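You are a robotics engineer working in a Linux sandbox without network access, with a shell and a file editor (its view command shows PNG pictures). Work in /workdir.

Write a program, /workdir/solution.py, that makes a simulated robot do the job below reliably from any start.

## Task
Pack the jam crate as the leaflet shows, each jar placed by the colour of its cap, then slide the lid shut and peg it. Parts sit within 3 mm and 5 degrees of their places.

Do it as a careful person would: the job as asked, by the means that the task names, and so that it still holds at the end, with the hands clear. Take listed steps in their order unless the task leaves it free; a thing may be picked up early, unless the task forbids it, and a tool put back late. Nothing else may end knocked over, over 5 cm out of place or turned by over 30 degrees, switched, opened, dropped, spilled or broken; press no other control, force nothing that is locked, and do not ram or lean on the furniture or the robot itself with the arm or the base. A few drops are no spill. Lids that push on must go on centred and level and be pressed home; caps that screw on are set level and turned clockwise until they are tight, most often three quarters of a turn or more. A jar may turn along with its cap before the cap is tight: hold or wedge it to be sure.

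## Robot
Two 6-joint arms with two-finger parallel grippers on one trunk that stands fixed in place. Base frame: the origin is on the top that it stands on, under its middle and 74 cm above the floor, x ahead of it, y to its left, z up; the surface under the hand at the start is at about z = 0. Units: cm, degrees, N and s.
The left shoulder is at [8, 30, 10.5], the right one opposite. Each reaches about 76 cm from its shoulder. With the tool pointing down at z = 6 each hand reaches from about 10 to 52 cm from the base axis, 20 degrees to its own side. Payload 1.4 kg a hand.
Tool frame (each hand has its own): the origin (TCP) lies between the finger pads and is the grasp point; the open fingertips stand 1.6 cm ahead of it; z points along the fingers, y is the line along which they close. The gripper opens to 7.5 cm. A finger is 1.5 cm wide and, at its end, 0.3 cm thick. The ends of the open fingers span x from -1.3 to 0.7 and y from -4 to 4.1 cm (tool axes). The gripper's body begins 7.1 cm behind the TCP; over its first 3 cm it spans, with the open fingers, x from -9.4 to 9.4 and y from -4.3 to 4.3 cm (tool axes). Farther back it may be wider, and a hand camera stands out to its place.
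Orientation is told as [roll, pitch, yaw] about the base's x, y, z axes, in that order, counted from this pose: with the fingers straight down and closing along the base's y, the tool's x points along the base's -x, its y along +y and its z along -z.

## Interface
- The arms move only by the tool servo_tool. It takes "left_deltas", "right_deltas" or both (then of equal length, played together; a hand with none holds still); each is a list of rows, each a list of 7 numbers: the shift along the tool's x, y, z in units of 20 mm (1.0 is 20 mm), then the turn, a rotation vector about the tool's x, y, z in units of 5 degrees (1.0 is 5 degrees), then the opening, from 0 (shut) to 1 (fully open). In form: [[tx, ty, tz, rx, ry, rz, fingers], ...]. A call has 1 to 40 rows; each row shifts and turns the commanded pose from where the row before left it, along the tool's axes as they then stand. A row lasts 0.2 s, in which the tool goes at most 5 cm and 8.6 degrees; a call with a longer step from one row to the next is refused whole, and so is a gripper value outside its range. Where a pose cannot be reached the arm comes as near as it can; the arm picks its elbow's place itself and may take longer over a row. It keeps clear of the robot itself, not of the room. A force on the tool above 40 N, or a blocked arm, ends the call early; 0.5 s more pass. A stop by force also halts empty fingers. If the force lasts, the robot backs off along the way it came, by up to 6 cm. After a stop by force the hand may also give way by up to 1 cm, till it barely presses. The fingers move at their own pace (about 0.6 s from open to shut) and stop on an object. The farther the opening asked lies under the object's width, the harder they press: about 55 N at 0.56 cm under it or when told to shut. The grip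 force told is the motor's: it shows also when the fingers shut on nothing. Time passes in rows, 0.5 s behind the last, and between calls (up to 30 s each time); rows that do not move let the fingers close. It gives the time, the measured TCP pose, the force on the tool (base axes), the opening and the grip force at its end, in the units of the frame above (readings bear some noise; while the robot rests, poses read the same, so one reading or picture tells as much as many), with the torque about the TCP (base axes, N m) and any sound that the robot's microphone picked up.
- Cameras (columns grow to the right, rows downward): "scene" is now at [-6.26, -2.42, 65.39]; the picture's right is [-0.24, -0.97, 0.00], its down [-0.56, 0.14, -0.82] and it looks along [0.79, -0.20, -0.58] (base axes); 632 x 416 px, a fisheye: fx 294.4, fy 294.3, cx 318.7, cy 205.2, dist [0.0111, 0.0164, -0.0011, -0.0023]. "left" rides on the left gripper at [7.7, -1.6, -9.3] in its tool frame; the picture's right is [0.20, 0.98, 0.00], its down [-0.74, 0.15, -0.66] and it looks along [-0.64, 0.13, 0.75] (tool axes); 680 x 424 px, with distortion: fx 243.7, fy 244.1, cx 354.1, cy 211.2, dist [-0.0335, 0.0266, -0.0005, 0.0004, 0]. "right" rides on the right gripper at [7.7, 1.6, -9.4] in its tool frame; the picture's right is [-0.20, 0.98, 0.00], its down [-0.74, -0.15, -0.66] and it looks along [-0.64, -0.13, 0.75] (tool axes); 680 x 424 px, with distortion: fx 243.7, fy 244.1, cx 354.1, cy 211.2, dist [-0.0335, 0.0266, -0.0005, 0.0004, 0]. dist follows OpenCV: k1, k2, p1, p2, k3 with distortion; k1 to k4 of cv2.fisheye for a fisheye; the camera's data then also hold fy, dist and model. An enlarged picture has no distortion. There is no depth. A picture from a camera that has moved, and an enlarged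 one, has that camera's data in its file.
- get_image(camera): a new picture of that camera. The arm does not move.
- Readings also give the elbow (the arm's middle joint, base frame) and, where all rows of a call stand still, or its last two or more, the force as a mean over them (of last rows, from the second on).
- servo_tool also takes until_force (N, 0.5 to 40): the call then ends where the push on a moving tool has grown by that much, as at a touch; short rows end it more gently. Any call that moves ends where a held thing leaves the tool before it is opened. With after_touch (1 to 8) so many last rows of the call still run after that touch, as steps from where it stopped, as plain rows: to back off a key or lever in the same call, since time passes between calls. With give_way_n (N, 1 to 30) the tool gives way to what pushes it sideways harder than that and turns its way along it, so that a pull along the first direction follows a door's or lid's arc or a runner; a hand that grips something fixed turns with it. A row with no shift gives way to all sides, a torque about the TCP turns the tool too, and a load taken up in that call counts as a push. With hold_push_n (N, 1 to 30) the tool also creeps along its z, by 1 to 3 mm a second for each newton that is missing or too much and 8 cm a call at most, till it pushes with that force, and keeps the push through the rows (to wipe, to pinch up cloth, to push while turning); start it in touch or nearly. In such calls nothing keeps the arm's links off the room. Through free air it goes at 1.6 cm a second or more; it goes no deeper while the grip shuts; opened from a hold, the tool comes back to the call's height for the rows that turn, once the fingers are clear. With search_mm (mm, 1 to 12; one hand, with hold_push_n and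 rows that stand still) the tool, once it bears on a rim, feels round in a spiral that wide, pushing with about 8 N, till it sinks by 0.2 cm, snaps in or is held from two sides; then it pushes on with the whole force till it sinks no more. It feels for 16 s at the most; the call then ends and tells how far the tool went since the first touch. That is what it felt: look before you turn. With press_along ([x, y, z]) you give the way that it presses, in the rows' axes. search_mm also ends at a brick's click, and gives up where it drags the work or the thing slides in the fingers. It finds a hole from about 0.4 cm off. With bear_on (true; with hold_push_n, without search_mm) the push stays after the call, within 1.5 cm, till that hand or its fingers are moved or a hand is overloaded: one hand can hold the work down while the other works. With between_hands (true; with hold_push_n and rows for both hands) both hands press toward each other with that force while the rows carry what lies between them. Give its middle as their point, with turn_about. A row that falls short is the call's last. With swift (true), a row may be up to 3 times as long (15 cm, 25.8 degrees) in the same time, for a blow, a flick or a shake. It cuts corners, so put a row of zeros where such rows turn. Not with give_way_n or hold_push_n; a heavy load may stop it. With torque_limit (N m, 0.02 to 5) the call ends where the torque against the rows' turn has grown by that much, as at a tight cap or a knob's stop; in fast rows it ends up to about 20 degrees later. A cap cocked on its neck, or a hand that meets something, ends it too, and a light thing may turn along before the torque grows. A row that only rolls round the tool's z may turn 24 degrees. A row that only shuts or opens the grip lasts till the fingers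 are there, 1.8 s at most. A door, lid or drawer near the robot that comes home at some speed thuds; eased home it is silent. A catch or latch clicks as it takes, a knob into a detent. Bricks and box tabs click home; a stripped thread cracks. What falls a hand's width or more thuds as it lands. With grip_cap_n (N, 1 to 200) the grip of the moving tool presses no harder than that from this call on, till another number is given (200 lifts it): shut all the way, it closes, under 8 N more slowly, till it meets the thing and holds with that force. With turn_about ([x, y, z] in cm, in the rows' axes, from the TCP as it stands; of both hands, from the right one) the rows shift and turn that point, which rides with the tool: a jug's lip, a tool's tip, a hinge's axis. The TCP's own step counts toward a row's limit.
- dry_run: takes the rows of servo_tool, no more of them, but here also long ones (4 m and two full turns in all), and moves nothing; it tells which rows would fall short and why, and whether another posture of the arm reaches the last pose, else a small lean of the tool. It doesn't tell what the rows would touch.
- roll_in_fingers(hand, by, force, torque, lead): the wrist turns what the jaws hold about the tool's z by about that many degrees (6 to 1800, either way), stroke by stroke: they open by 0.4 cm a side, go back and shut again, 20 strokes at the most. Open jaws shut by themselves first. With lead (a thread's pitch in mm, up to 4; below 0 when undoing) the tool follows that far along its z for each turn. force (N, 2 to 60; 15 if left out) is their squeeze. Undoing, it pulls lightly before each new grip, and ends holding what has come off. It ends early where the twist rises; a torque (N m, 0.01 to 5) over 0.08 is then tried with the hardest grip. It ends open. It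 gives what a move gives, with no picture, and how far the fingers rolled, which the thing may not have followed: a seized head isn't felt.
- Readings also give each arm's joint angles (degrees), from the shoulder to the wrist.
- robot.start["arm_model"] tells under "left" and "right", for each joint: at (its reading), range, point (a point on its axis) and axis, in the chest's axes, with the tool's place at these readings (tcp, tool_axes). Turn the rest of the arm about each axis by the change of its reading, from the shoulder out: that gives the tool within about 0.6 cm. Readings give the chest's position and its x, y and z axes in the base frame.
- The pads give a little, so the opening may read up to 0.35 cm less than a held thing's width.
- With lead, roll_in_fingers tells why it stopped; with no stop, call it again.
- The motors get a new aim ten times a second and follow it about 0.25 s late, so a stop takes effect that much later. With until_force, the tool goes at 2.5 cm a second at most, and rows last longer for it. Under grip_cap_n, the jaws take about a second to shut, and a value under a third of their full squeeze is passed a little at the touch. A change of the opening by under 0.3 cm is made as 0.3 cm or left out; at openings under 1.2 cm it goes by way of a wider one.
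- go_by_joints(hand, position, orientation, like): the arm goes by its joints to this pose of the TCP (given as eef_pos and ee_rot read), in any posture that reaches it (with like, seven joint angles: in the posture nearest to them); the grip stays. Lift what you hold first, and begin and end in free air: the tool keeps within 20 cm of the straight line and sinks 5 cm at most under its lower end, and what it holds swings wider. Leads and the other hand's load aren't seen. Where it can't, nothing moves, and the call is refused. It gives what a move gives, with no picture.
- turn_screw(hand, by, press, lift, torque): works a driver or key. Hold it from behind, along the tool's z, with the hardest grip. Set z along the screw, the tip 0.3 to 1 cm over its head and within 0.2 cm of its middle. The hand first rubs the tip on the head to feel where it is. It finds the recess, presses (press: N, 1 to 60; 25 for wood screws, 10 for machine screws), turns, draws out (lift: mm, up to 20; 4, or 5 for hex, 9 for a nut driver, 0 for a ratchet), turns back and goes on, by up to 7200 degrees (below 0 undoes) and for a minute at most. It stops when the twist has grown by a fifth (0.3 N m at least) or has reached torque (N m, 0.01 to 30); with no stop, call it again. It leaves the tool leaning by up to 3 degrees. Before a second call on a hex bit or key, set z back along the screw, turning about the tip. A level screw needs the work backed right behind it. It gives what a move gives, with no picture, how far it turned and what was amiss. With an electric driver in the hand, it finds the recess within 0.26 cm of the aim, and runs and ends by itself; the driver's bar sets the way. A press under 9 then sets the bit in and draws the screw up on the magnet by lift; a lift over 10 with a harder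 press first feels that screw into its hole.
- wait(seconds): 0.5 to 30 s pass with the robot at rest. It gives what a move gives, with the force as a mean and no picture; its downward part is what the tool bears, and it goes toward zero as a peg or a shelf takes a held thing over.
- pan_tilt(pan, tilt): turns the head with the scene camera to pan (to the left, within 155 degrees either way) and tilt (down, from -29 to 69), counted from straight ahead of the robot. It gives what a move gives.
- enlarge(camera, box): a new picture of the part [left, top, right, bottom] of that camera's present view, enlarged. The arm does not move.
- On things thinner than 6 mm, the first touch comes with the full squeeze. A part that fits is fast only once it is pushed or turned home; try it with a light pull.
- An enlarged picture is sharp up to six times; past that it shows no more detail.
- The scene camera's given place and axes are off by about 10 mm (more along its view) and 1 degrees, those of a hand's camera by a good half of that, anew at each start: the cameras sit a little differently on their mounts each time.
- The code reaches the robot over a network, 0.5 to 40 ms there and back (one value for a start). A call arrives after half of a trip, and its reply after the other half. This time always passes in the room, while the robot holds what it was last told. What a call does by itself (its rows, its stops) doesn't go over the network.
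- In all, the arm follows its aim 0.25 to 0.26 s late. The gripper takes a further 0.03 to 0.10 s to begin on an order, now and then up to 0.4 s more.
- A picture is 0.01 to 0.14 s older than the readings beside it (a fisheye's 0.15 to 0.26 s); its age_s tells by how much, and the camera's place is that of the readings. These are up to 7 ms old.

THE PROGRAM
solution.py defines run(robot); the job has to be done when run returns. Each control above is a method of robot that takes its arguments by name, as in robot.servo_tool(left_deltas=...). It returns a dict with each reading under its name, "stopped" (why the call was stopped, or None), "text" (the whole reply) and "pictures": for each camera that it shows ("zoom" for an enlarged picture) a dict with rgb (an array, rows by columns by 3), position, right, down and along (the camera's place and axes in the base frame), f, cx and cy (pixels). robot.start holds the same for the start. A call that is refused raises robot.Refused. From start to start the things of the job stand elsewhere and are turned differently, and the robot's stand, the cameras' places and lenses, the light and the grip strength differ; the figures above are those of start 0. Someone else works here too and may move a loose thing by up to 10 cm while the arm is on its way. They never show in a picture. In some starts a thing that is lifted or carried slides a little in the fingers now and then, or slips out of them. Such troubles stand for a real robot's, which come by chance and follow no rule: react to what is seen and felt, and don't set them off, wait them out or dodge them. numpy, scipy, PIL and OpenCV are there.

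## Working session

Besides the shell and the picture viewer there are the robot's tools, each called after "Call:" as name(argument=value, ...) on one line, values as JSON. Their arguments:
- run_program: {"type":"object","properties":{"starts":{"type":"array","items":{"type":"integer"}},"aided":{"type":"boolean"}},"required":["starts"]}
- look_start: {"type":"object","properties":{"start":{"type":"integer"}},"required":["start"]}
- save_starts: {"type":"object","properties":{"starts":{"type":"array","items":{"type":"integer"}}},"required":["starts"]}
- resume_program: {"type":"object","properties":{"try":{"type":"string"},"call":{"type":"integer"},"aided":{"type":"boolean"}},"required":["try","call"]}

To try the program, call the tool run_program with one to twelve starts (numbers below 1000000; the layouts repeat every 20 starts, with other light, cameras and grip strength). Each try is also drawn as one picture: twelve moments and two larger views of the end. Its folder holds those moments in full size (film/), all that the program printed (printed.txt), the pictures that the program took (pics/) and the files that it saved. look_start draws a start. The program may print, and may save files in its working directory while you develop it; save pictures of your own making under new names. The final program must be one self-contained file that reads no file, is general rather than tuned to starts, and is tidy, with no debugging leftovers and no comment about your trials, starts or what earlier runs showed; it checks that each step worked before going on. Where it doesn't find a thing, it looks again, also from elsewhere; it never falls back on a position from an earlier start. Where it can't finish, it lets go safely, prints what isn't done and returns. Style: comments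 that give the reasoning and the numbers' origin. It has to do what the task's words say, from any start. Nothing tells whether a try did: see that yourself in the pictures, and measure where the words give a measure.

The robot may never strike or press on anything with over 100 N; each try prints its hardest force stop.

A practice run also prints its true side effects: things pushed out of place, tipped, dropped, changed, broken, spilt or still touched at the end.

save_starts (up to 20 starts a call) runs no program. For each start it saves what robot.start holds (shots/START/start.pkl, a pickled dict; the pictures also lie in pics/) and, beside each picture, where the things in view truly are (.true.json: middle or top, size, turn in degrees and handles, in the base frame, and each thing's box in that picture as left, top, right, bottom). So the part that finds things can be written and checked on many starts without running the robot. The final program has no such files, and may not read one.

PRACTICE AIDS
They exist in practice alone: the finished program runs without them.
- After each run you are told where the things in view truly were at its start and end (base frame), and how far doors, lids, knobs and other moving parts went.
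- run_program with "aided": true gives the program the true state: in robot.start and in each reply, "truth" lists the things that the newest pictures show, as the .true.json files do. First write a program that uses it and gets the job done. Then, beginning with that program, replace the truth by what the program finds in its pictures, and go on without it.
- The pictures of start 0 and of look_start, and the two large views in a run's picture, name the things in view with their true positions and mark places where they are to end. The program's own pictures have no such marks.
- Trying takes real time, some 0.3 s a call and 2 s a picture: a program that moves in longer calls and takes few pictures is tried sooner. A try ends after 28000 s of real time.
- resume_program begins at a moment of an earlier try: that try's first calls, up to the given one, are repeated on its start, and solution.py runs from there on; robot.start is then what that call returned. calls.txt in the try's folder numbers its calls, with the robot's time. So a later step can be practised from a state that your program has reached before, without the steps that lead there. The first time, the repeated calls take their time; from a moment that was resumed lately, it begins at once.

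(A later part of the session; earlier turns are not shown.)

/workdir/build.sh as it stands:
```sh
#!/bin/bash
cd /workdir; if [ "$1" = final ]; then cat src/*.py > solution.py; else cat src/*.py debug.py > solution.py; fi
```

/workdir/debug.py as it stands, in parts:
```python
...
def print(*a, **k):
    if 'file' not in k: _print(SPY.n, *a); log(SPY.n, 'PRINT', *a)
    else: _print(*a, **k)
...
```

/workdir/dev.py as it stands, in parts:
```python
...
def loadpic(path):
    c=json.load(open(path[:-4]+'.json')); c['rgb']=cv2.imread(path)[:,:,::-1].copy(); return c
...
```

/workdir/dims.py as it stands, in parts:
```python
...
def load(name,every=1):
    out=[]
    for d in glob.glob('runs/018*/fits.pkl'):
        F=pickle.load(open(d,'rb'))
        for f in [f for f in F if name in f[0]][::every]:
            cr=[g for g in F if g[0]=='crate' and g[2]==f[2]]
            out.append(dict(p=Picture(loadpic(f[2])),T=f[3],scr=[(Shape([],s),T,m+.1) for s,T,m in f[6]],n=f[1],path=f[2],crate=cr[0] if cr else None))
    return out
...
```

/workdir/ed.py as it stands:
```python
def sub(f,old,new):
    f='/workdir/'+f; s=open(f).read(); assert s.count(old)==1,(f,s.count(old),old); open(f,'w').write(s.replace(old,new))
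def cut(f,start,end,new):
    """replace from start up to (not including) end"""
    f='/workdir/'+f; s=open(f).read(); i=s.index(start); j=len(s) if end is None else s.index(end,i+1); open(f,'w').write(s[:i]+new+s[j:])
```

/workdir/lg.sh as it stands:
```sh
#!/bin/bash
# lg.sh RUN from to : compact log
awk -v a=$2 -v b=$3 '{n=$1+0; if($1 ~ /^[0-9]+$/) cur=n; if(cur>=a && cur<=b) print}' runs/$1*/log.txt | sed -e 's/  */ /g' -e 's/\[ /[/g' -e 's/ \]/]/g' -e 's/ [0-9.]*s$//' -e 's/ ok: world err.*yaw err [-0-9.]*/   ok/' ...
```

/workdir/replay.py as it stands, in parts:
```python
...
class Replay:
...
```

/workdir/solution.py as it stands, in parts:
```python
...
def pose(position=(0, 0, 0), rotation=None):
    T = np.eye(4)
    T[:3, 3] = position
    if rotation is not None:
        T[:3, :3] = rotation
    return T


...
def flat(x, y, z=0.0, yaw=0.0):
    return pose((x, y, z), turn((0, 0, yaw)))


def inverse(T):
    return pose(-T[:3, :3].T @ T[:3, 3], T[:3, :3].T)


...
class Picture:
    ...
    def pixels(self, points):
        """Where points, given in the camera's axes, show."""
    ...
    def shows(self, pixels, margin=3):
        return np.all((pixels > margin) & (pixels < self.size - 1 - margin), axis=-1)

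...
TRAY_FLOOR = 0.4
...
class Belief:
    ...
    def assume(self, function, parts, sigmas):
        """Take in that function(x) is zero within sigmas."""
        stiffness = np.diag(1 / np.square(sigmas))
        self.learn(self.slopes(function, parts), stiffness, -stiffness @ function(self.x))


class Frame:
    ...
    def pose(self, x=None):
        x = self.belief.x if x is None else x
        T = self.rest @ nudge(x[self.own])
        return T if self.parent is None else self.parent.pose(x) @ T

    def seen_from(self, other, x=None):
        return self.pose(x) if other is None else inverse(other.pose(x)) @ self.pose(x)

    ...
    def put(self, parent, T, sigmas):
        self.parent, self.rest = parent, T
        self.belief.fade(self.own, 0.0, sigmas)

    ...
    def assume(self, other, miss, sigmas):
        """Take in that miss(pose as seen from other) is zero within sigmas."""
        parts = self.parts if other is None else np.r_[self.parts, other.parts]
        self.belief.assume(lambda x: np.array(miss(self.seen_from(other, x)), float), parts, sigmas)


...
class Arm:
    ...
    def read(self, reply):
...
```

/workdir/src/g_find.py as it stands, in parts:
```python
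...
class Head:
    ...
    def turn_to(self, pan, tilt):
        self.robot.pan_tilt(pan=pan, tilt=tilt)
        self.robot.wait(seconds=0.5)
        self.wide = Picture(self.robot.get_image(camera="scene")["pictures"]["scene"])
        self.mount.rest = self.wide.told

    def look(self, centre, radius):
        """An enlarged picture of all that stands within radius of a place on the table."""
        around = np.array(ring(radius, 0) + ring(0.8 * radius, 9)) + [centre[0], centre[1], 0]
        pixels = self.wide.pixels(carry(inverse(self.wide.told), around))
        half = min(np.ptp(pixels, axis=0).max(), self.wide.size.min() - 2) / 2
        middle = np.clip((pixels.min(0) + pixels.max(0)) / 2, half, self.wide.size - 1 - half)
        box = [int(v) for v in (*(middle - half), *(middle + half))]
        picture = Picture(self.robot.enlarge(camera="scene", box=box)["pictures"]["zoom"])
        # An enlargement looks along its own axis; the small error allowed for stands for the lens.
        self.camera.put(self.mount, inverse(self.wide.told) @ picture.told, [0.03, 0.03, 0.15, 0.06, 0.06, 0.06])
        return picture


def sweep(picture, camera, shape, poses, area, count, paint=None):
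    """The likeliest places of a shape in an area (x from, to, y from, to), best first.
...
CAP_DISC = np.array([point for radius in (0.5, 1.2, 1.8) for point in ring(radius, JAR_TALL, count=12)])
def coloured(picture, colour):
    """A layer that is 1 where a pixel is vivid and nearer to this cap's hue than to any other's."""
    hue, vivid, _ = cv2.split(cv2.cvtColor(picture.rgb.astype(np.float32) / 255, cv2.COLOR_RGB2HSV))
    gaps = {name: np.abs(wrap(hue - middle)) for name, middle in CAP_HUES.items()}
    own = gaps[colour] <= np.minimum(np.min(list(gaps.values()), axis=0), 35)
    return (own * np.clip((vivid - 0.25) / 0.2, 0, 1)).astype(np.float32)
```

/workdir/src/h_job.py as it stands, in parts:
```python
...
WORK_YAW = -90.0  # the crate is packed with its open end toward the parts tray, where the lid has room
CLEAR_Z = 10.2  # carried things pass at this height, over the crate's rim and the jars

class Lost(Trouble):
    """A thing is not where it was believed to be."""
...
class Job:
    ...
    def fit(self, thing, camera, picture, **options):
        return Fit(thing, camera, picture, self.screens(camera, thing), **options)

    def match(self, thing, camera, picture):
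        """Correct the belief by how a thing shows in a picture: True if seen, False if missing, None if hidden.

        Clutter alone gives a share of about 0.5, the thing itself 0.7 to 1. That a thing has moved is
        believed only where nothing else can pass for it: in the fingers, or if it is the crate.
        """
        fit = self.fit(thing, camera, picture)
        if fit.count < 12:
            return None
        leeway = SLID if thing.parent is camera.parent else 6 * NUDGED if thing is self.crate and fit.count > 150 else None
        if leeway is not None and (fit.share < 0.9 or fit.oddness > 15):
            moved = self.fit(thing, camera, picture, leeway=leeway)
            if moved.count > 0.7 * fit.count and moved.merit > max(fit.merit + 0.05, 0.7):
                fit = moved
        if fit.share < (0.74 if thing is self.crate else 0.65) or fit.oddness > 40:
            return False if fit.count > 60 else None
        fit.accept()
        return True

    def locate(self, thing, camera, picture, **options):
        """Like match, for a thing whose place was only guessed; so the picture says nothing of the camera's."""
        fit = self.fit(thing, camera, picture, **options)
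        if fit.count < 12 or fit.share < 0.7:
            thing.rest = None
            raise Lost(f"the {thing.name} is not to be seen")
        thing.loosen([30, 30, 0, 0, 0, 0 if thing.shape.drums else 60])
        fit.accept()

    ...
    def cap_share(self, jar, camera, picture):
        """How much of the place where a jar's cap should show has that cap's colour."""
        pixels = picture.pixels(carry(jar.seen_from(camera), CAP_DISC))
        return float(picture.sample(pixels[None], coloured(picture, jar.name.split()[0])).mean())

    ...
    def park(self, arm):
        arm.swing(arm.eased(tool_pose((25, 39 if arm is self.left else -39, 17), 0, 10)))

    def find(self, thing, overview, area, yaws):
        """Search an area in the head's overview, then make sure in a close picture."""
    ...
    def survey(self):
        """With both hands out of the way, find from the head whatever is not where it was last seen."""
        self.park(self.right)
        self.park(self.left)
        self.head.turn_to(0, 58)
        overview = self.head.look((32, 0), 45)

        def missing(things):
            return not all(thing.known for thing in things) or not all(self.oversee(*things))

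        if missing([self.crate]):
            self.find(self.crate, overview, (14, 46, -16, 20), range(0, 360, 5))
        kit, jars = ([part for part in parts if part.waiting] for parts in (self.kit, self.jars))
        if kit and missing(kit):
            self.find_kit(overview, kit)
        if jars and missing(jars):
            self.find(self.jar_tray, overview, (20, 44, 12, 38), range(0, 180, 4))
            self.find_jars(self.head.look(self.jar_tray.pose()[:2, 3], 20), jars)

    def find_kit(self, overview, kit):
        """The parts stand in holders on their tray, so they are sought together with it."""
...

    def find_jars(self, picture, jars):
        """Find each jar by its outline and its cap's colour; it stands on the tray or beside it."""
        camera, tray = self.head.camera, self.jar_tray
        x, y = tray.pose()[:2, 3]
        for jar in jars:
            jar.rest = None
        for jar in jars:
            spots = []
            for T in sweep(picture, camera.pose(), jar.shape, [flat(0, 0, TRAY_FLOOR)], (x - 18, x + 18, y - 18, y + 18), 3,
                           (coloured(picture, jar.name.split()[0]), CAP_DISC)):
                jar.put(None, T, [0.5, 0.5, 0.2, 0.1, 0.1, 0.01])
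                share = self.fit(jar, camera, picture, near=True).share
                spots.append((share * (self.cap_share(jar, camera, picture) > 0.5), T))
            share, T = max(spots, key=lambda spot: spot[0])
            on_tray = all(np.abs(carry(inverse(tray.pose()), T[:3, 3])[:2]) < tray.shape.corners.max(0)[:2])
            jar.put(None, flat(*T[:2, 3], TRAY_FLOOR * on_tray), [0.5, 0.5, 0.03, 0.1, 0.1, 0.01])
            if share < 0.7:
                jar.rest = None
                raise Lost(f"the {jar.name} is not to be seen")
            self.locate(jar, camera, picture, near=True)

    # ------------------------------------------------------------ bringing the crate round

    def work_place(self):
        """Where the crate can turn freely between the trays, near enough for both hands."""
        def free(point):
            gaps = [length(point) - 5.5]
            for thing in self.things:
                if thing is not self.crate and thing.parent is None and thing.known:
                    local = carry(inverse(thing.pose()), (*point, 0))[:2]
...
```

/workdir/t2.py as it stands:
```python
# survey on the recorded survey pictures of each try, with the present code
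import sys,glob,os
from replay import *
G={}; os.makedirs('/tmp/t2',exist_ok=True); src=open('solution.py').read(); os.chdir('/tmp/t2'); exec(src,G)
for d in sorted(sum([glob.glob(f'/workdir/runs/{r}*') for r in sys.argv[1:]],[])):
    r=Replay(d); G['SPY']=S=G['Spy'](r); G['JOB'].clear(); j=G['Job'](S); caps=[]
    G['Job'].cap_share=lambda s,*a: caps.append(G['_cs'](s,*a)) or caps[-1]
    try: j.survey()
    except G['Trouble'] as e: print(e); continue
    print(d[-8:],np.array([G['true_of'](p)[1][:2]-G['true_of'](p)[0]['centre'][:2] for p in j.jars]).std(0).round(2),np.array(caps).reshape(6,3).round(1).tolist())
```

```bash
cd /workdir && ./build.sh && python3 t2.py 018_start10 018_start4 018_start8; grep -v '^ *[0-9]* go' /tmp/t2/log.txt | cut -c1-170 | grep -v 'ok: world' | head -120
```

```text
the yellow jar is not to be seen
the jar tray is not to be seen
the jar tray is not to be seen
   0 fit fingers          share 0.97 n  99 odd   5.6 shift [ 0.93 -0.35 -0.81 -0.11  0.02  0.28]  0.2s
   0 fit fingers          share 1.00 n  90 odd  14.4 shift [-1.06  0.53 -0.48 -0.56  0.18  0.34]  0.2s
   0 t=0 > survey
   8 fit crate            share 0.91 n 276 odd  12.7 shift [-0.43 -1.24  2.43  1.96  1.17 -0.12]  0.2s
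   8 fit crate            share 0.88 n 278 odd  10.3 shift [ 0.47  1.33  2.54 -1.9  -0.5  -0.59]  0.2s
   8 fit crate            share 0.89 n 278 odd  15.3 shift [-0.72  2.53  2.54 -1.88 -0.5  -0.6 ]  0.2s
   8 fit crate            share 0.91 n 276 odd  18.6 shift [ 0.78 -2.44  2.43  1.95  1.14 -0.14]  0.2s
   9 fit crate            share 0.97 n 1008 odd  12.9 shift [-0.38 -1.23  2.31  1.95  1.2  -0.13]  0.4s
   9 fit crate            share 0.83 n 1009 odd  11.4 shift [ 0.42  1.15  2.22 -2.01 -0.64 -0.6 ]  0.3s
   9 fit crate            share 0.97 n 1008 odd  12.9 shift [-0.38 -1.23  2.31  1.95  1.2  -0.13]  0.3s
   9 fit parts tray       share 0.91 n 477 odd   4.7 shift [-0.26 -0.29  0.63  0.39  0.08 -0.24]  0.2s
   9 fit parts tray       share 0.92 n 476 odd   6.0 shift [ 1.54 -0.25  0.65  0.37  0.17 -0.2 ]  0.3s
   9 fit parts tray       share 0.89 n 471 odd  25.2 shift [-0.05 -6.26  0.42 -2.02  0.43 -0.46]  0.3s
   9 fit parts tray       share 0.91 n 476 odd   7.4 shift [ 0.25  2.12  0.64  0.41  0.12 -0.19]  0.3s
  10 fit parts tray       share 0.83 n 1140 odd   1.9 shift [ 1.75  0.14  0.19 -0.3  -0.21 -0.58]  0.6s
  10 fit parts tray       share 0.40 n 1224 odd   8.5 shift [-1.56 -0.17  0.26 -2.53 -0.41  0.06]  0.5s
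  10 fit parts tray       share 0.83 n 1140 odd   1.9 shift [ 1.75  0.14  0.19 -0.3  -0.21 -0.58]  0.4s
  10 fit long divider     share 0.94 n 164 odd   1.8 shift [-0.04 -0.01  0.09  0.27 -0.3  -0.17]  0.1s
  10 fit first short divider share 0.98 n  91 odd   0.4 shift [ 0.07  0.05 -0.03  0.24  0.04  0.17]  0.1s
  10 fit second short divider share 0.98 n  95 odd   1.2 shift [ 0.07  0.11 -0.11  0.11  0.15  0.23]  0.1s
  10 fit lid              share 0.98 n 329 odd   1.7 shift [ 0.03  0.07 -0.09 -0.27 -0.22 -0.09]  0.2s
  10 fit peg              share 0.88 n  42 odd   0.4 shift [ 0.03 -0.02  0.03 -0.3   0.02  0.02]  0.1s
  10 fit jar tray         share 0.87 n 152 odd  14.0 shift [ 0.02  0.16 -0.19  2.64 -2.4  -0.74]  0.2s
  10 fit jar tray         share 0.60 n 135 odd   2.6 shift [ 0.04 -0.07 -0.01  1.27  0.93 -0.3 ]  0.1s
  10 fit jar tray         share 0.73 n 141 odd  20.5 shift [ 0.21 -0.28  0.74 -0.1  -3.62 -0.1 ]  0.1s
  10 fit jar tray         share 0.90 n  83 odd  12.2 shift [ 0.33 -4.7  -0.38  0.39  0.34 -1.27]  0.1s
  11 fit jar tray         share 0.75 n 246 odd  14.5 shift [ 0.39 -4.88 -0.55 -0.83  0.08 -2.47]  0.3s
  11 fit jar tray         share 0.75 n 251 odd  12.7 shift [ 0.16  4.73  0.04 -1.44 -0.12 -0.26]  0.2s
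  11 fit jar tray         share 0.75 n 251 odd  12.7 shift [ 0.16  4.73  0.04 -1.44 -0.12 -0.26]  0.2s
  12 fit red jar          share 0.96 n 160 odd   1.5 shift [0.06 0.24 0.15 0.21 0.1  0.09]  0.0s
  12 fit red jar          share 0.53 n 172 odd   0.2 shift [ 0.01  0.06 -0.06  0.02 -0.06  0.17]  0.0s
  12 fit red jar          share 0.93 n 155 odd   0.6 shift [-0.1   0.25  0.07  0.13  0.08 -0.02]  0.0s
  12 fit red jar          share 0.97 n 160 odd   7.2 shift [ 0.08  0.26  0.5   0.25  0.12 -0.  ]  0.0s
  12 fit purple jar       share 0.95 n 125 odd   0.5 shift [-0.2   0.14  0.    0.11  0.08  0.08]  0.0s
  12 fit purple jar       share 0.97 n 146 odd   0.1 shift [ 0.02  0.12 -0.01  0.04  0.03 -0.07]  0.0s
  12 fit purple jar       share 0.31 n  22 odd   0.0 shift [-0.16  0.14  0.    0.01  0.01  0.07]  0.0s
  12 fit purple jar       share 0.95 n 125 odd   3.2 shift [-0.14  0.18  0.28  0.14  0.16  0.04]  0.0s
  12 fit yellow jar       share 0.97 n 145 odd   0.1 shift [ 0.11  0.05 -0.06  0.   -0.   -0.08]  0.0s
  12 fit yellow jar       share 0.57 n 136 odd   0.8 shift [-0.01  0.24  0.02  0.15 -0.05  0.1 ]  0.0s
  12 fit yellow jar       share 0.95 n 159 odd   0.6 shift [0.23 0.04 0.04 0.13 0.04 0.05]  0.0s
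   0 fit fingers          share 0.96 n  95 odd   3.3 shift [ 0.93  0.14 -0.24 -0.13 -0.02  0.12]  0.2s
   0 fit fingers          share 0.98 n  85 odd   1.8 shift [-0.25 -0.    0.71 -0.12 -0.02  0.14]  0.2s
   0 t=0 > survey
   8 fit crate            share 0.96 n 288 odd   1.3 shift [-0.55  0.02  0.87  0.65 -0.01 -1.03]  0.2s
   8 fit crate            share 0.91 n 288 odd  13.5 shift [ 1.06 -0.1   1.26 -0.55 -2.13 -1.13]  0.2s
   8 fit crate            share 0.97 n 286 odd   3.4 shift [-1.94 -0.95  0.87  0.61  0.02 -1.02]  0.2s
   8 fit crate            share 0.91 n 288 odd  24.2 shift [-1.79 -0.21  1.27 -0.6  -2.07 -1.13]  0.2s
   9 fit crate            share 0.92 n 1028 odd   0.6 shift [-0.57 -0.05  0.8   0.31  0.07 -1.08]  0.4s
   9 fit crate            share 0.83 n 1089 odd  11.0 shift [ 0.39  0.05  0.89 -0.33 -1.88 -1.16]  0.3s
   9 fit crate            share 0.92 n 1028 odd   0.6 shift [-0.57 -0.05  0.8   0.31  0.07 -1.08]  0.3s
   9 fit parts tray       share 0.91 n 481 odd   6.0 shift [-0.42 -0.67  0.52 -0.98  1.07  1.76]  0.2s
   9 fit parts tray       share 0.88 n 476 odd  18.4 shift [ 5.03 -0.8   0.39 -2.06  0.08 -2.3 ]  0.2s
   9 fit parts tray       share 0.89 n 479 odd   9.7 shift [-0.48  1.65  0.54 -2.04  0.4   1.68]  0.2s
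   9 fit parts tray       share 0.63 n 505 odd  25.7 shift [ 1.26 -1.24  1.43 -0.52 -0.68  0.82]  0.2s
  10 fit parts tray       share 0.84 n 1132 odd   0.6 shift [-0.07 -0.29  0.16 -0.03 -0.34  1.65]  0.5s
  10 fit parts tray       share 0.38 n 1218 odd   4.2 shift [-0.02  0.75 -0.54  0.78  0.81  1.49]  0.4s
  10 fit parts tray       share 0.84 n 1132 odd   0.6 shift [-0.07 -0.29  0.16 -0.03 -0.34  1.65]  0.4s
  10 fit long divider     share 0.94 n 163 odd   3.9 shift [-0.13 -0.15  0.25  0.46 -0.35 -0.07]  0.1s
  10 fit first short divider share 0.98 n  92 odd   0.1 shift [ 0.03 -0.01  0.02  0.15 -0.02 -0.06]  0.1s
  10 fit second short divider share 0.94 n  95 odd   0.3 shift [-0.06 -0.02  0.04  0.17 -0.07 -0.1 ]  0.1s
  10 fit lid              share 0.86 n 330 odd   7.0 shift [-0.1  -0.27  0.27  0.72  0.19  0.34]  0.2s
  10 fit peg              share 0.85 n  43 odd   0.3 shift [ 0.02  0.04  0.02 -0.22  0.02  0.05]  0.1s
  10 fit jar tray         share 0.82 n 149 odd  17.1 shift [ 0.33 -0.06 -0.36  3.16 -2.07  1.64]  0.1s
  10 fit jar tray         share 0.81 n 151 odd  10.8 shift [ 0.32 -1.51 -0.21  2.26 -1.77  1.29]  0.1s
  10 fit jar tray         share 0.83 n 151 odd  14.0 shift [ 0.16  3.26 -0.22  2.16 -1.77  1.27]  0.1s
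  10 fit jar tray         share 0.70 n 126 odd   2.6 shift [-0.24  0.16  0.21  1.31 -0.48  0.33]  0.1s
  11 fit jar tray         share 0.68 n 426 odd   6.1 shift [-0.41 -1.74  0.62 -0.16  0.69  0.11]  0.3s
  11 fit jar tray         share 0.66 n 426 odd   4.1 shift [ 0.06  1.84  0.45  0.31 -0.5   0.08]  0.2s
  11 fit jar tray         share 0.68 n 426 odd   6.1 shift [-0.41 -1.74  0.62 -0.16  0.69  0.11]  0.2s
   0 fit fingers          share 1.00 n  80 odd   4.3 shift [-0.46  0.12  1.08  0.08  0.07  0.2 ]  0.2s
   0 fit fingers          share 0.97 n  80 odd  11.2 shift [-0.78 -0.19  1.05  0.59 -0.43 -0.29]  0.2s
   0 t=0 > survey
   8 fit crate            share 0.98 n 274 odd   2.4 shift [-0.44 -0.45  1.2   0.65  0.2   2.65]  0.2s
   8 fit crate            share 0.91 n 276 odd  12.5 shift [ 1.28  0.1   1.39 -0.74 -2.15 -1.91]  0.2s
   8 fit crate            share 0.98 n 274 odd   3.2 shift [-2.19 -0.4   1.2   0.65  0.19 -2.34]  0.2s
   8 fit crate            share 0.91 n 276 odd  22.2 shift [-1.42  0.29  1.4  -0.63 -2.14  3.07]  0.2s
   9 fit crate            share 0.99 n 976 odd   2.6 shift [-0.46 -0.5   1.21  0.69  0.26  2.65]  0.4s
   9 fit crate            share 0.82 n 980 odd   6.9 shift [ 0.09  0.47  1.21 -0.73 -1.14  2.93]  0.3s
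   9 fit crate            share 0.99 n 976 odd   2.6 shift [-0.46 -0.5   1.21  0.69  0.26  2.65]  0.3s
   9 fit parts tray       share 0.92 n 476 odd   4.5 shift [ 0.19 -0.23  0.27  1.12  1.44 -0.62]  0.2s
   9 fit parts tray       share 0.90 n 477 odd  10.0 shift [-0.06  1.8   0.59 -1.21  1.31  2.66]  0.2s
   9 fit parts tray       share 0.91 n 477 odd  11.8 shift [ 1.25  0.43  0.63 -1.28  1.33 -5.32]  0.2s
   9 fit parts tray       share 0.62 n 494 odd   8.0 shift [ 0.38 -0.53  0.67  1.06 -1.3   0.25]  0.2s
  10 fit parts tray       share 0.81 n 1156 odd   0.7 shift [ 0.34 -0.18  0.17 -0.29 -0.3  -1.52]  0.5s
  10 fit parts tray       share 0.44 n 1238 odd  12.1 shift [-0.58 -0.05 -0.23 -3.27 -0.56 -0.91]  0.4s
  10 fit parts tray       share 0.81 n 1156 odd   0.7 shift [ 0.34 -0.18  0.17 -0.29 -0.3  -1.52]  0.4s
  10 fit long divider     share 0.92 n 165 odd   1.8 shift [-0.09 -0.09  0.17  0.23 -0.25 -0.09]  0.1s
  10 fit first short divider share 0.98 n  93 odd   0.2 shift [ 0.05  0.02 -0.01  0.18 -0.03 -0.01]  0.1s
  10 fit second short divider share 0.88 n 121 odd   1.8 shift [-0.12 -0.1   0.12 -0.17 -0.18 -0.29]  0.1s
  10 fit lid              share 0.99 n 336 odd   1.9 shift [ 0.11  0.12 -0.14 -0.21 -0.15  0.04]  0.2s
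  10 fit peg              share 0.91 n  43 odd   0.3 shift [ 0.06  0.02  0.02 -0.07  0.06  0.05]  0.1s
  10 fit jar tray         share 0.77 n 159 odd   2.0 shift [ 0.02 -0.3   0.21 -0.11 -1.17 -0.66]  0.1s
  10 fit jar tray         share 0.76 n 159 odd   4.4 shift [ 0.72  2.03  0.18 -0.41 -1.28 -0.75]  0.2s
  10 fit jar tray         share 0.64 n 150 odd   1.8 shift [-1.39  0.07 -0.06 -0.43  0.12 -2.47]  0.1s
  10 fit jar tray         share 0.65 n 149 odd   1.3 shift [ 0.59  0.18 -0.21 -0.25 -0.18 -2.24]  0.1s
  11 fit jar tray         share 0.66 n 434 odd   1.1 shift [-0.85 -0.28 -0.06 -0.35  0.63 -1.45]  0.3s
  11 fit jar tray         share 0.65 n 438 odd   2.1 shift [ 0.19  0.04  0.4  -0.03  0.65 -1.1 ]  0.2s
  11 fit jar tray         share 0.66 n 434 odd   1.1 shift [-0.85 -0.28 -0.06 -0.35  0.63 -1.45]  0.2s
```

```bash
cd /workdir && grep ' cap ' /tmp/t2/log.txt | head -12; python3 - <<'E'
import cv2,glob,numpy as np
ims=[]
for d in ['018_start10','018_start4','018_start8']:
    P=[p for p in sorted(glob.glob(f'runs/{d}/pics/*zoom.png'))]
    print(P[:6])
    ims.append(cv2.imread(P[4]))
cv2.imwrite('m.png',np.hstack(ims))
E
grep -n -i 'tray' truth.txt | head -8
```

```text
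['runs/018_start10/pics/009_zoom.png', 'runs/018_start10/pics/010_zoom.png', 'runs/018_start10/pics/011_zoom.png', 'runs/018_start10/pics/013_zoom.png', 'runs/018_start10/pics/014_zoom.png', 'runs/018_start10/pics/021_zoom.png']
['runs/018_start4/pics/009_zoom.png', 'runs/018_start4/pics/010_zoom.png', 'runs/018_start4/pics/011_zoom.png', 'runs/018_start4/pics/013_zoom.png', 'runs/018_start4/pics/014_zoom.png', 'runs/018_start4/pics/052_zoom.png']
['runs/018_start8/pics/009_zoom.png', 'runs/018_start8/pics/010_zoom.png', 'runs/018_start8/pics/011_zoom.png', 'runs/018_start8/pics/013_zoom.png', 'runs/018_start8/pics/014_zoom.png', 'runs/018_start8/pics/052_zoom.png']
5:   green tray [33.5, -25.0, 1.1] [28.0, 27.0, 2.2] -90.0 0 [0.0, 2.2]
6:   green tray [31.1, 26.3, 0.8] [18.0, 27.0, 1.6] -88.0 0 [0.0, 1.6]
22:   green tray [33.0, 26.0, 0.8] [18.0, 27.0, 1.6] -90.0 0 [0.0, 1.6]
23:   green tray [33.5, -25.0, 1.1] [28.0, 27.0, 2.2] -90.0 0 [0.0, 2.2]
39:   green tray [33.0, 26.0, 0.8] [18.0, 27.0, 1.6] -90.0 0 [0.0, 1.6]
40:   green tray [33.5, -25.0, 1.1] [28.0, 27.0, 2.2] -90.0 0 [0.0, 2.2]
56:   green tray [31.7, 26.5, 0.8] [18.0, 27.0, 1.6] -88.0 0 [0.0, 1.6]
57:   green tray [33.7, -25.4, 1.1] [28.0, 27.0, 2.2] -94.0 0 [0.0, 2.2]
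```

View /workdir/m.png

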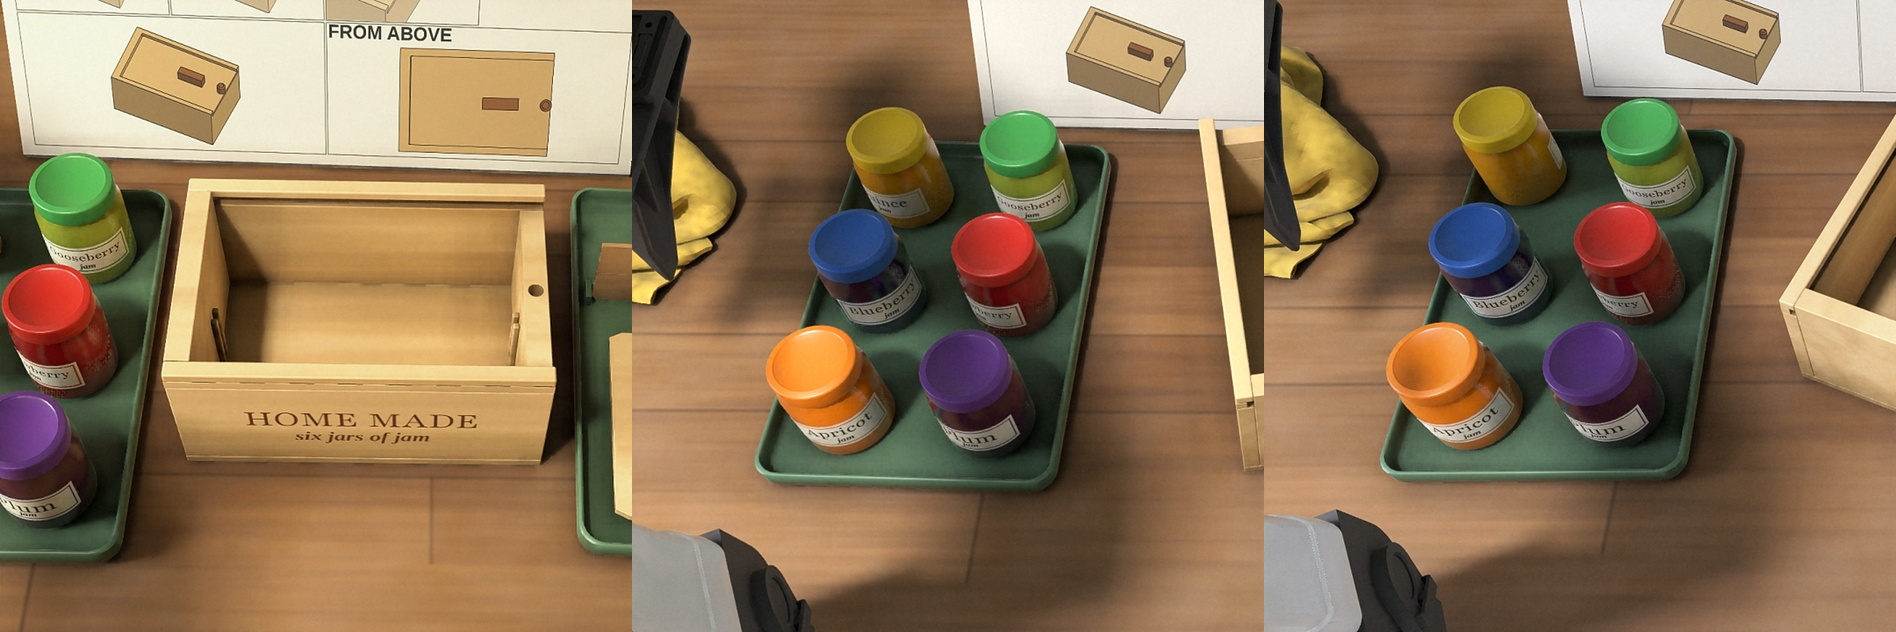

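```bash
cd /workdir && for n in 009 010 011 013 014; do python3 -c "
import json;d=json.load(open('runs/018_start4/pics/${n}_zoom.json'));print({k:v for k,v in d.items()})"; done; ls runs/018_start4/pics | head -30; ./lg.sh 018_start10 8 30 | head -70
```

```text
{'position': [-8.31, -0.01, 61.81], 'right': [-0.0004, -1.0, 0.0], 'down': [-0.8482, 0.0003, -0.5296], 'along': [0.5296, -0.0002, -0.8482], 'f': 411.6, 'cx': 317.6, 'cy': 240.3, 'age_s': 0.223}
{'position': [-8.31, -0.01, 61.81], 'right': [-0.0004, -1.0, 0.0], 'down': [-0.8482, 0.0003, -0.5296], 'along': [0.5296, -0.0002, -0.8482], 'f': 1472.0, 'cx': 308.9, 'cy': 385.9, 'age_s': 0.197}
{'position': [-8.31, -0.01, 61.81], 'right': [-0.0004, -1.0, 0.0], 'down': [-0.8482, 0.0003, -0.5296], 'along': [0.5296, -0.0002, -0.8482], 'f': 978.9, 'cx': -54.4, 'cy': 353.4, 'age_s': 0.206}
{'position': [-8.31, -0.01, 61.81], 'right': [-0.0004, -1.0, 0.0], 'down': [-0.8482, 0.0003, -0.5296], 'along': [0.5296, -0.0002, -0.8482], 'f': 1140.8, 'cx': 715.9, 'cy': 335.2, 'age_s': 0.203}
{'position': [-8.31, -0.01, 61.81], 'right': [-0.0004, -1.0, 0.0], 'down': [-0.8482, 0.0003, -0.5296], 'along': [0.5296, -0.0002, -0.8482], 'f': 1104.3, 'cx': 691.0, 'cy': 358.8, 'age_s': 0.218}
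000_left.json
000_left.png
000_right.json
000_right.png
000_scene.json
000_scene.png
008_scene.json
008_scene.png
009_zoom.json
009_zoom.png
010_zoom.json
010_zoom.png
011_zoom.json
011_zoom.png
013_zoom.json
013_zoom.png
014_zoom.json
014_zoom.png
017_left.json
017_left.png
021_left.json
021_left.png
023_left.json
023_left.png
030_left.json
030_left.png
033_left.json
033_left.png
038_right.json
038_right.png
 8 fit crate share 0.91 n 276 odd 12.7 shift [-0.43 -1.24 2.43 1.96 1.17 -0.12]
 8 fit crate share 0.88 n 278 odd 10.3 shift [0.47 1.33 2.54 -1.9 -0.5 -0.59]
 8 fit crate share 0.89 n 278 odd 15.3 shift [-0.72 2.53 2.54 -1.88 -0.5 -0.6]
 8 fit crate share 0.91 n 276 odd 18.6 shift [0.78 -2.44 2.43 1.95 1.14 -0.14]
 9 fit crate share 0.97 n 1008 odd 12.9 shift [-0.38 -1.23 2.31 1.95 1.2 -0.13]
 9 fit crate share 0.83 n 1009 odd 11.4 shift [0.42 1.15 2.22 -2.01 -0.64 -0.6]
 9 fit crate share 0.97 n 1008 odd 12.9 shift [-0.38 -1.23 2.31 1.95 1.2 -0.13]
 9 fit parts tray share 0.91 n 479 odd 5.1 shift [-0.26 -0.31 0.65 0.36 0.12 -0.21]
 9 fit parts tray share 0.90 n 477 odd 6.4 shift [1.53 -0.27 0.68 0.41 0.24 -0.17]
 9 fit parts tray share 0.91 n 472 odd 30.3 shift [-0.18 -6.52 0.76 -1.07 1.39 -0.23]
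 9 fit parts tray share 0.91 n 477 odd 7.7 shift [0.25 2.1 0.66 0.36 0.18 -0.2]
 10 fit parts tray share 0.82 n 1140 odd 0.3 shift [-0.02 0.11 0.15 -0.21 -0.24 -0.61]
 10 fit parts tray share 0.41 n 1234 odd 6.7 shift [0.45 0.39 0.57 -1.52 -1.19 0.61]
 10 fit parts tray share 0.82 n 1140 odd 0.3 shift [-0.02 0.11 0.15 -0.21 -0.24 -0.61]
 10 fit long divider share 0.94 n 164 odd 1.6 shift [-0.07 -0.04 0.11 0.27 -0.27 -0.11]
   ok in crate [27.09 10.39 3.03] true [27.2 10.4 3.] yaw -92.0 tilt 0
 10 fit short divider 1 share 0.96 n 91 odd 0.2 shift [0.06 0.02 -0.01 0.13 0.01 0.18]
   ok in crate [20.14 5.2 3.02] true [20.2 5.1 3.] yaw -92.0 tilt 0
 10 fit short divider 2 share 0.98 n 95 odd 0.8 shift [0.05 0.09 -0.1 0.03 0.13 0.19]
   ok in crate [33.72 4.64 3.03] true [33.8 4.6 3.] yaw -92.0 tilt 0
 10 fit lid share 0.97 n 330 odd 2.0 shift [0.03 0.08 -0.11 -0.21 -0.24 -0.13]
   ok in crate [24.27 -5.47 2.98] true [24.4 -5.5 3.] yaw -92.0 tilt 0
 10 fit peg share 0.87 n 42 odd 0.5 shift [0.02 -0.03 0.03 -0.34 0.01 0.02]
 10 fit peg share 0.88 n 42 odd 0.3 shift [0.03 -0.02 0.02 -0.29 0.02 0.01] LOOSE
   ok in crate [37.26 -6.54 2.47] true [37.4 -6.6 2.3] yaw -92.0 tilt 0
 10 fit jar tray share 0.85 n 152 odd 7.6 shift [-0.08 0.19 0.07 1.95 -1.82 -0.91]
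 10 fit jar tray share 0.58 n 134 odd 0.9 shift [-0.21 -0.07 -0.07 0.86 0.22 -0.27]
 10 fit jar tray share 0.72 n 141 odd 13.3 shift [0.09 -0.26 0.67 -0.33 -2.71 -0.49]
 10 fit jar tray share 0.90 n 84 odd 11.6 shift [-0.18 -4.55 0.1 1.25 -0.08 0.09]
 11 fit jar tray share 0.73 n 254 odd 12.1 shift [-0.45 -4.7 0.33 0.7 -0.01 -0.97]
 11 fit jar tray share 0.74 n 251 odd 12.4 shift [0.17 4.71 0.06 -1.37 -0.1 -0.33]
 11 fit jar tray share 0.74 n 251 odd 12.4 shift [0.17 4.71 0.06 -1.37 -0.1 -0.33]
 12 fit red jar share 0.95 n 155 odd 1.3 shift [0.07 0.32 -0.08 0.19 -0.05 0.03]
 12 fit red jar share 0.97 n 160 odd 1.6 shift [0.21 0.31 -0.02 0.23 -0.07 0.09]
 12 fit red jar share 0.98 n 126 odd 1.2 shift [-0.18 0.34 -0.09 0.17 -0.01 0.06]
 12 fit red jar share 0.94 n 155 odd 15.2 shift [3.67 1.51 -0.06 0.2 -0.13 -0.01]
 12 fit red jar share 0.97 n 159 odd 20.5 shift [-3.95 -2.07 -0.08 0.18 -0.02 -0.18]
 12 fit red jar share 0.98 n 126 odd 7.6 shift [2.22 1.54 -0.07 0.18 -0.04 0.04]
 12 fit red jar share 0.96 n 159 odd 18.7 shift [3.82 2.12 -0.02 0.24 -0.13 0.24]
 12 fit red jar share 0.56 n 102 odd 2.1 shift [0.7 0.1 -0.14 0.21 0.07 0.01]
 12 fit red jar share 0.96 n 159 odd 20.9 shift [4.43 -2.68 -0.05 0.22 -0.12 -1.6]
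 12 fit red jar share 0.56 n 101 odd 14.7 shift [3.96 0.03 0.17 -0.07 -0.13 0.02]
 12 fit red jar share 0.95 n 160 odd 19.7 shift [-2.22 4.5 0.03 0.3 -0.07 1.92]
 12 fit red jar share 0.49 n 93 odd 1.9 shift [-1.3 -0.62 -0.02 -0.11 0.03 -0.29]
 12 fit red jar share 0.57 n 101 odd 17.2 shift [0.34 5.4 0.18 0.02 -0.04 2.26]
 12 fit red jar share 0.60 n 85 odd 1.6 shift [-0.21 -0.63 -0.12 0.11 -0.14 -0.2]
 12 fit red jar share 0.58 n 160 odd 6.0 shift [0.36 2.05 -0.24 -0.01 0.23 0.85]
 12 fit red jar share 0.41 n 103 odd 0.6 shift [0.05 0.63 -0.09 0.04 0.05 0.31]
12 PRINT Trouble: the blue jar is not to be seen
 12 t=10 > recover
 12 t=10 > survey
 19 fit crate share 0.96 n 1079 odd 1.4 shift [-0.05 0.06 0.1 0.07 0.14 0.01]
 20 fit long divider share 0.90 n 206 odd 0.7 shift [0.02 -0.07 0.09 0.06 -0.12 -0.02]
 20 fit long divider share 0.90 n 206 odd 0.6 shift [0.02 -0.08 0.1 0.07 -0.11 -0.01] LOOSE
   ok in crate [27.13 10.35 3.04] true [27.2 10.4 3.] yaw -92.0 tilt 0
 20 fit short divider 1 share 0.96 n 116 odd 0.2 shift [0.01 0.03 -0.04 0.15 0.01 -0.04]
   ok in crate [20.17 5.17 3.02] true [20.2 5.1 3.] yaw -92.0 tilt 0
 20 fit short divider 2 share 0.96 n 120 odd 1.4 shift [0.04 0.08 -0.1 0.04 0.13 0.14]
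   ok in crate [33.75 4.59 3.06] true [33.8 4.6 3.] yaw -92.0 tilt 0
 20 fit lid share 0.93 n 412 odd 1.4 shift [0.05 0.07 -0.12 -0.01 -0.09 0.03]
   ok in crate [24.31 -5.51 2.98] true [24.4 -5.5 3.] yaw -92.0 tilt 0
 20 fit peg share 0.88 n 51 odd 0.2 shift [-0.01 -0.02 0.03 -0.12 0.05 -0.01]
 20 fit peg share 0.88 n 51 odd 0.2 shift [-0.01 -0.02 0.03 -0.13 0.05 -0.01] LOOSE
   ok in crate [37.3 -6.58 2.48] true [37.4 -6.6 2.3] yaw -92.0 tilt 0
 20 fit jar tray share 0.88 n 139 odd 6.1 shift [0.33 0.07 -0.19 1.55 -1.64 -0.65]
 20 fit jar tray share 0.63 n 121 odd 3.0 shift [0.27 -0.19 -0.23 1.08 -0.98 0.68]
 20 fit jar tray share 0.85 n 140 odd 8.3 shift [0.03 3.31 0.38 0.04 -0.88 2.11]
 20 fit jar tray share 0.78 n 120 odd 14.4 shift [-0.34 0.02 0.02 1.42 3.39 0.94]
 21 fit jar tray share 0.75 n 394 odd 3.0 shift [-0.03 -0.22 0.26 -0.58 -1.17 -2.31]
 21 fit jar tray share 0.75 n 395 odd 2.9 shift [0.04 0.21 0.27 0.54 1.11 -2.31]
```

```bash
cd /workdir && python3 - <<'E'
from ed import *
sub('src/g_find.py','''        # An enlargement looks along its own axis; the small error allowed for stands for the lens.
        self.camera.put(self.mount, inverse(self.wide.told) @ picture.told, [0.03, 0.03, 0.15, 0.06, 0.06, 0.06])''','''        # Each enlargement has a small error of its own, which stands for the lens.
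        self.camera.put(self.mount, np.eye(4), [0.03, 0.03, 0.15, 0.06, 0.06, 0.06])''')
sub('src/h_job.py','''            self.find(self.jar_tray, overview, (20, 44, 12, 38), range(0, 180, 4))
            self.find_jars(self.head.look(self.jar_tray.pose()[:2, 3], 20), jars)
''','''            self.find_jars(overview, jars)
''')
cut('src/h_job.py','    def find_jars(','    # ------------------------------------------------------------ bringing','''    def find_jar(self, jar, overview):
        """Find a jar anywhere on the table by its outline and its cap's colour."""
        camera, rest = self.head.camera, flat(0, 0, TRAY_FLOOR / 2)
        paint = coloured(overview, jar.name.split()[0]), CAP_DISC
        for T in sweep(overview, camera.pose(), jar.shape, [rest], TABLE, 3, paint):
            jar.put(None, T, [0.8, 0.8, TRAY_FLOOR / 2, 0.1, 0.1, 0.01])
            picture = self.head.look(T[:2, 3], 9)
            if self.cap_share(jar, camera, picture) > 0.5 and self.fit(jar, camera, picture).share > 0.7:
                return self.locate(jar, camera, picture)
        jar.rest = None
        raise Lost(f"the {jar.name} is not to be seen")

    def find_jars(self, overview, jars):
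        """The jars are sought before their tray, since they hide much of its rim."""
        tray = self.jar_tray
        for jar in jars:
            jar.rest = None
        for jar in jars:
            self.find_jar(jar, overview)
        if not tray.known:
            x, y = np.median([jar.pose()[:2, 3] for jar in jars], axis=0)
            self.find(tray, overview, (x - 6, x + 6, y - 6, y + 6), range(0, 180, 4))
        for jar in jars:
            on_tray = all(np.abs(jar.seen_from(tray)[:2, 3]) < tray.shape.corners.max(0)[:2])
            jar.assume(None, lambda T: [T[2, 3] - TRAY_FLOOR * on_tray], [0.05])

''')
sub('src/h_job.py','''CLEAR_Z = 10.2''','''TABLE = (8, 50, -42, 48)  # the part of the table that is searched: x from, to, y from, to
CLEAR_Z = 10.2''')
sub('src/h_job.py','if fit.count < 12 or fit.share < 0.7:','if fit.count < 12 or fit.share < (0.7 if thing.roughness == 1 else 0.6):')
sub('src/h_job.py','''    def locate(self, thing, camera, picture, **options):''','''    def locate(self, thing, camera, picture):''')
sub('src/h_job.py','''        fit = self.fit(thing, camera, picture, **options)
        if fit.count < 12 or''','''        fit = self.fit(thing, camera, picture)
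        if fit.count < 12 or''')
E
./build.sh; cat > t3.py <<'E'
# survey with synthetic zooms cut from the recorded overview / best covering zoom (offline check)
import sys,glob,os,cv2
from replay import *
G={}; os.makedirs('/tmp/t2',exist_ok=True); src=open('solution.py').read(); os.chdir('/tmp/t2'); exec(src,G)
for d in sorted(sum([glob.glob(f'/workdir/runs/{r}*') for r in sys.argv[1:]],[])):
    r=Replay(d); G['SPY']=S=G['Spy'](r); G['JOB'].clear(); j=G['Job'](S)
    j.park(j.right); j.park(j.left); j.head.turn_to(0,58); ov=j.head.look((32,0),45)
    Z=[loadpic(p) for p in sorted(glob.glob(d+'/pics/*zoom.png'))[:8]]
    def look(centre,radius):
        best=None
        for z in Z:
            p=G['Picture'](z); ar=np.array(G['ring'](min(radius,12)*.6,0)+G['ring'](min(radius,12)*.5,7))+[centre[0],centre[1],0]
            if p.shows(p.pixels(G['carry'](G['inverse'](p.told),ar))).all() and (best is None or p.focus[0]>best.focus[0]): best=p
        return best or ov
    j.head.look=look
    try:
        j.find(j.crate,ov,(14,46,-16,20),range(0,360,5)); j.find_kit(ov,j.kit); j.find_jars(ov,j.jars)
    except G['Trouble'] as e: print(d[-8:],e); continue
    tr=[t for t in (S.last_truth['things'] if isinstance(S.last_truth,dict) else S.last_truth) if 'tray' in t['name'] and t['centre'][1]>0][0]
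    print(d[-8:],np.abs([G['true_of'](p)[1]-G['true_of'](p)[0]['centre'] for p in j.jars]).max(0).round(2),'tray',(j.jar_tray.pose()[:2,3]-tr['centre'][:2]).round(2),round(G['wrap'](G['yaw_of'](j.jar_tray.pose())-tr['yaw'],180),1))
E
time python3 t3.py 017 018; grep 'jar tray' /tmp/t2/log.txt | awk '{print $6}' | tr '\n' ' '
```

```text
7_start1 [0.59 0.37 0.07] tray [ 0.33 -0.67] -0.0
7_start2 [0.47 0.24 0.07] tray [-0.75 -1.03] -0.3
7_start5 [0.52 1.8  0.07] tray [ 0.07 -1.9 ] -2.1
7_start7 [0.95 0.32 0.07] tray [ 0.58 -0.39] 0.3
8_start0 [1.53 0.37 0.07] tray [ 1.26 -0.54] -1.1
_start10 [0.9  0.39 0.07] tray [ 0.85 -0.38] 0.7
8_start4 [0.74 1.79 0.07] tray [ 0.39 -2.23] 0.3
8_start6 [1.26 0.19 0.07] tray [-1.43 -0.56] -0.1
8_start8 [0.89 1.46 0.07] tray [-1.03  0.96] 0.9
8_start9 [0.31 0.31 0.07] tray [ 0.02 -0.35] -0.2
0.93 0.94 0.81 0.82 0.91 0.90 0.91 0.90 0.91 0.96 0.77 0.89 0.87 0.89 0.97 0.83 0.97 0.93 0.83 0.84 0.84 0.96 0.88 0.72 0.83 0.85 0.89 0.89 0.92 0.87 0.96 0.60 0.87 0.88 0.88 0.93 0.95 0.82 0.83 0.95 0.96 0.96 0.94 0.88 0.81 0.93 0.89 0.85 0.89 0.94 0.92 0.80 0.84 0.91 0.83 0.91 0.91 0.95 0.73 0.74 0.87 0.88 0.88 0.98 0.81 0.96 0.81 0.90 0.89 0.90 
real	2m48.004s
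user	4m21.536s
sys	0m1.047s
```

```bash
cd /workdir && python3 mock.py 0
```

```text
layout 0 robot time 386 calls 210 pics 162 cpu 14
```

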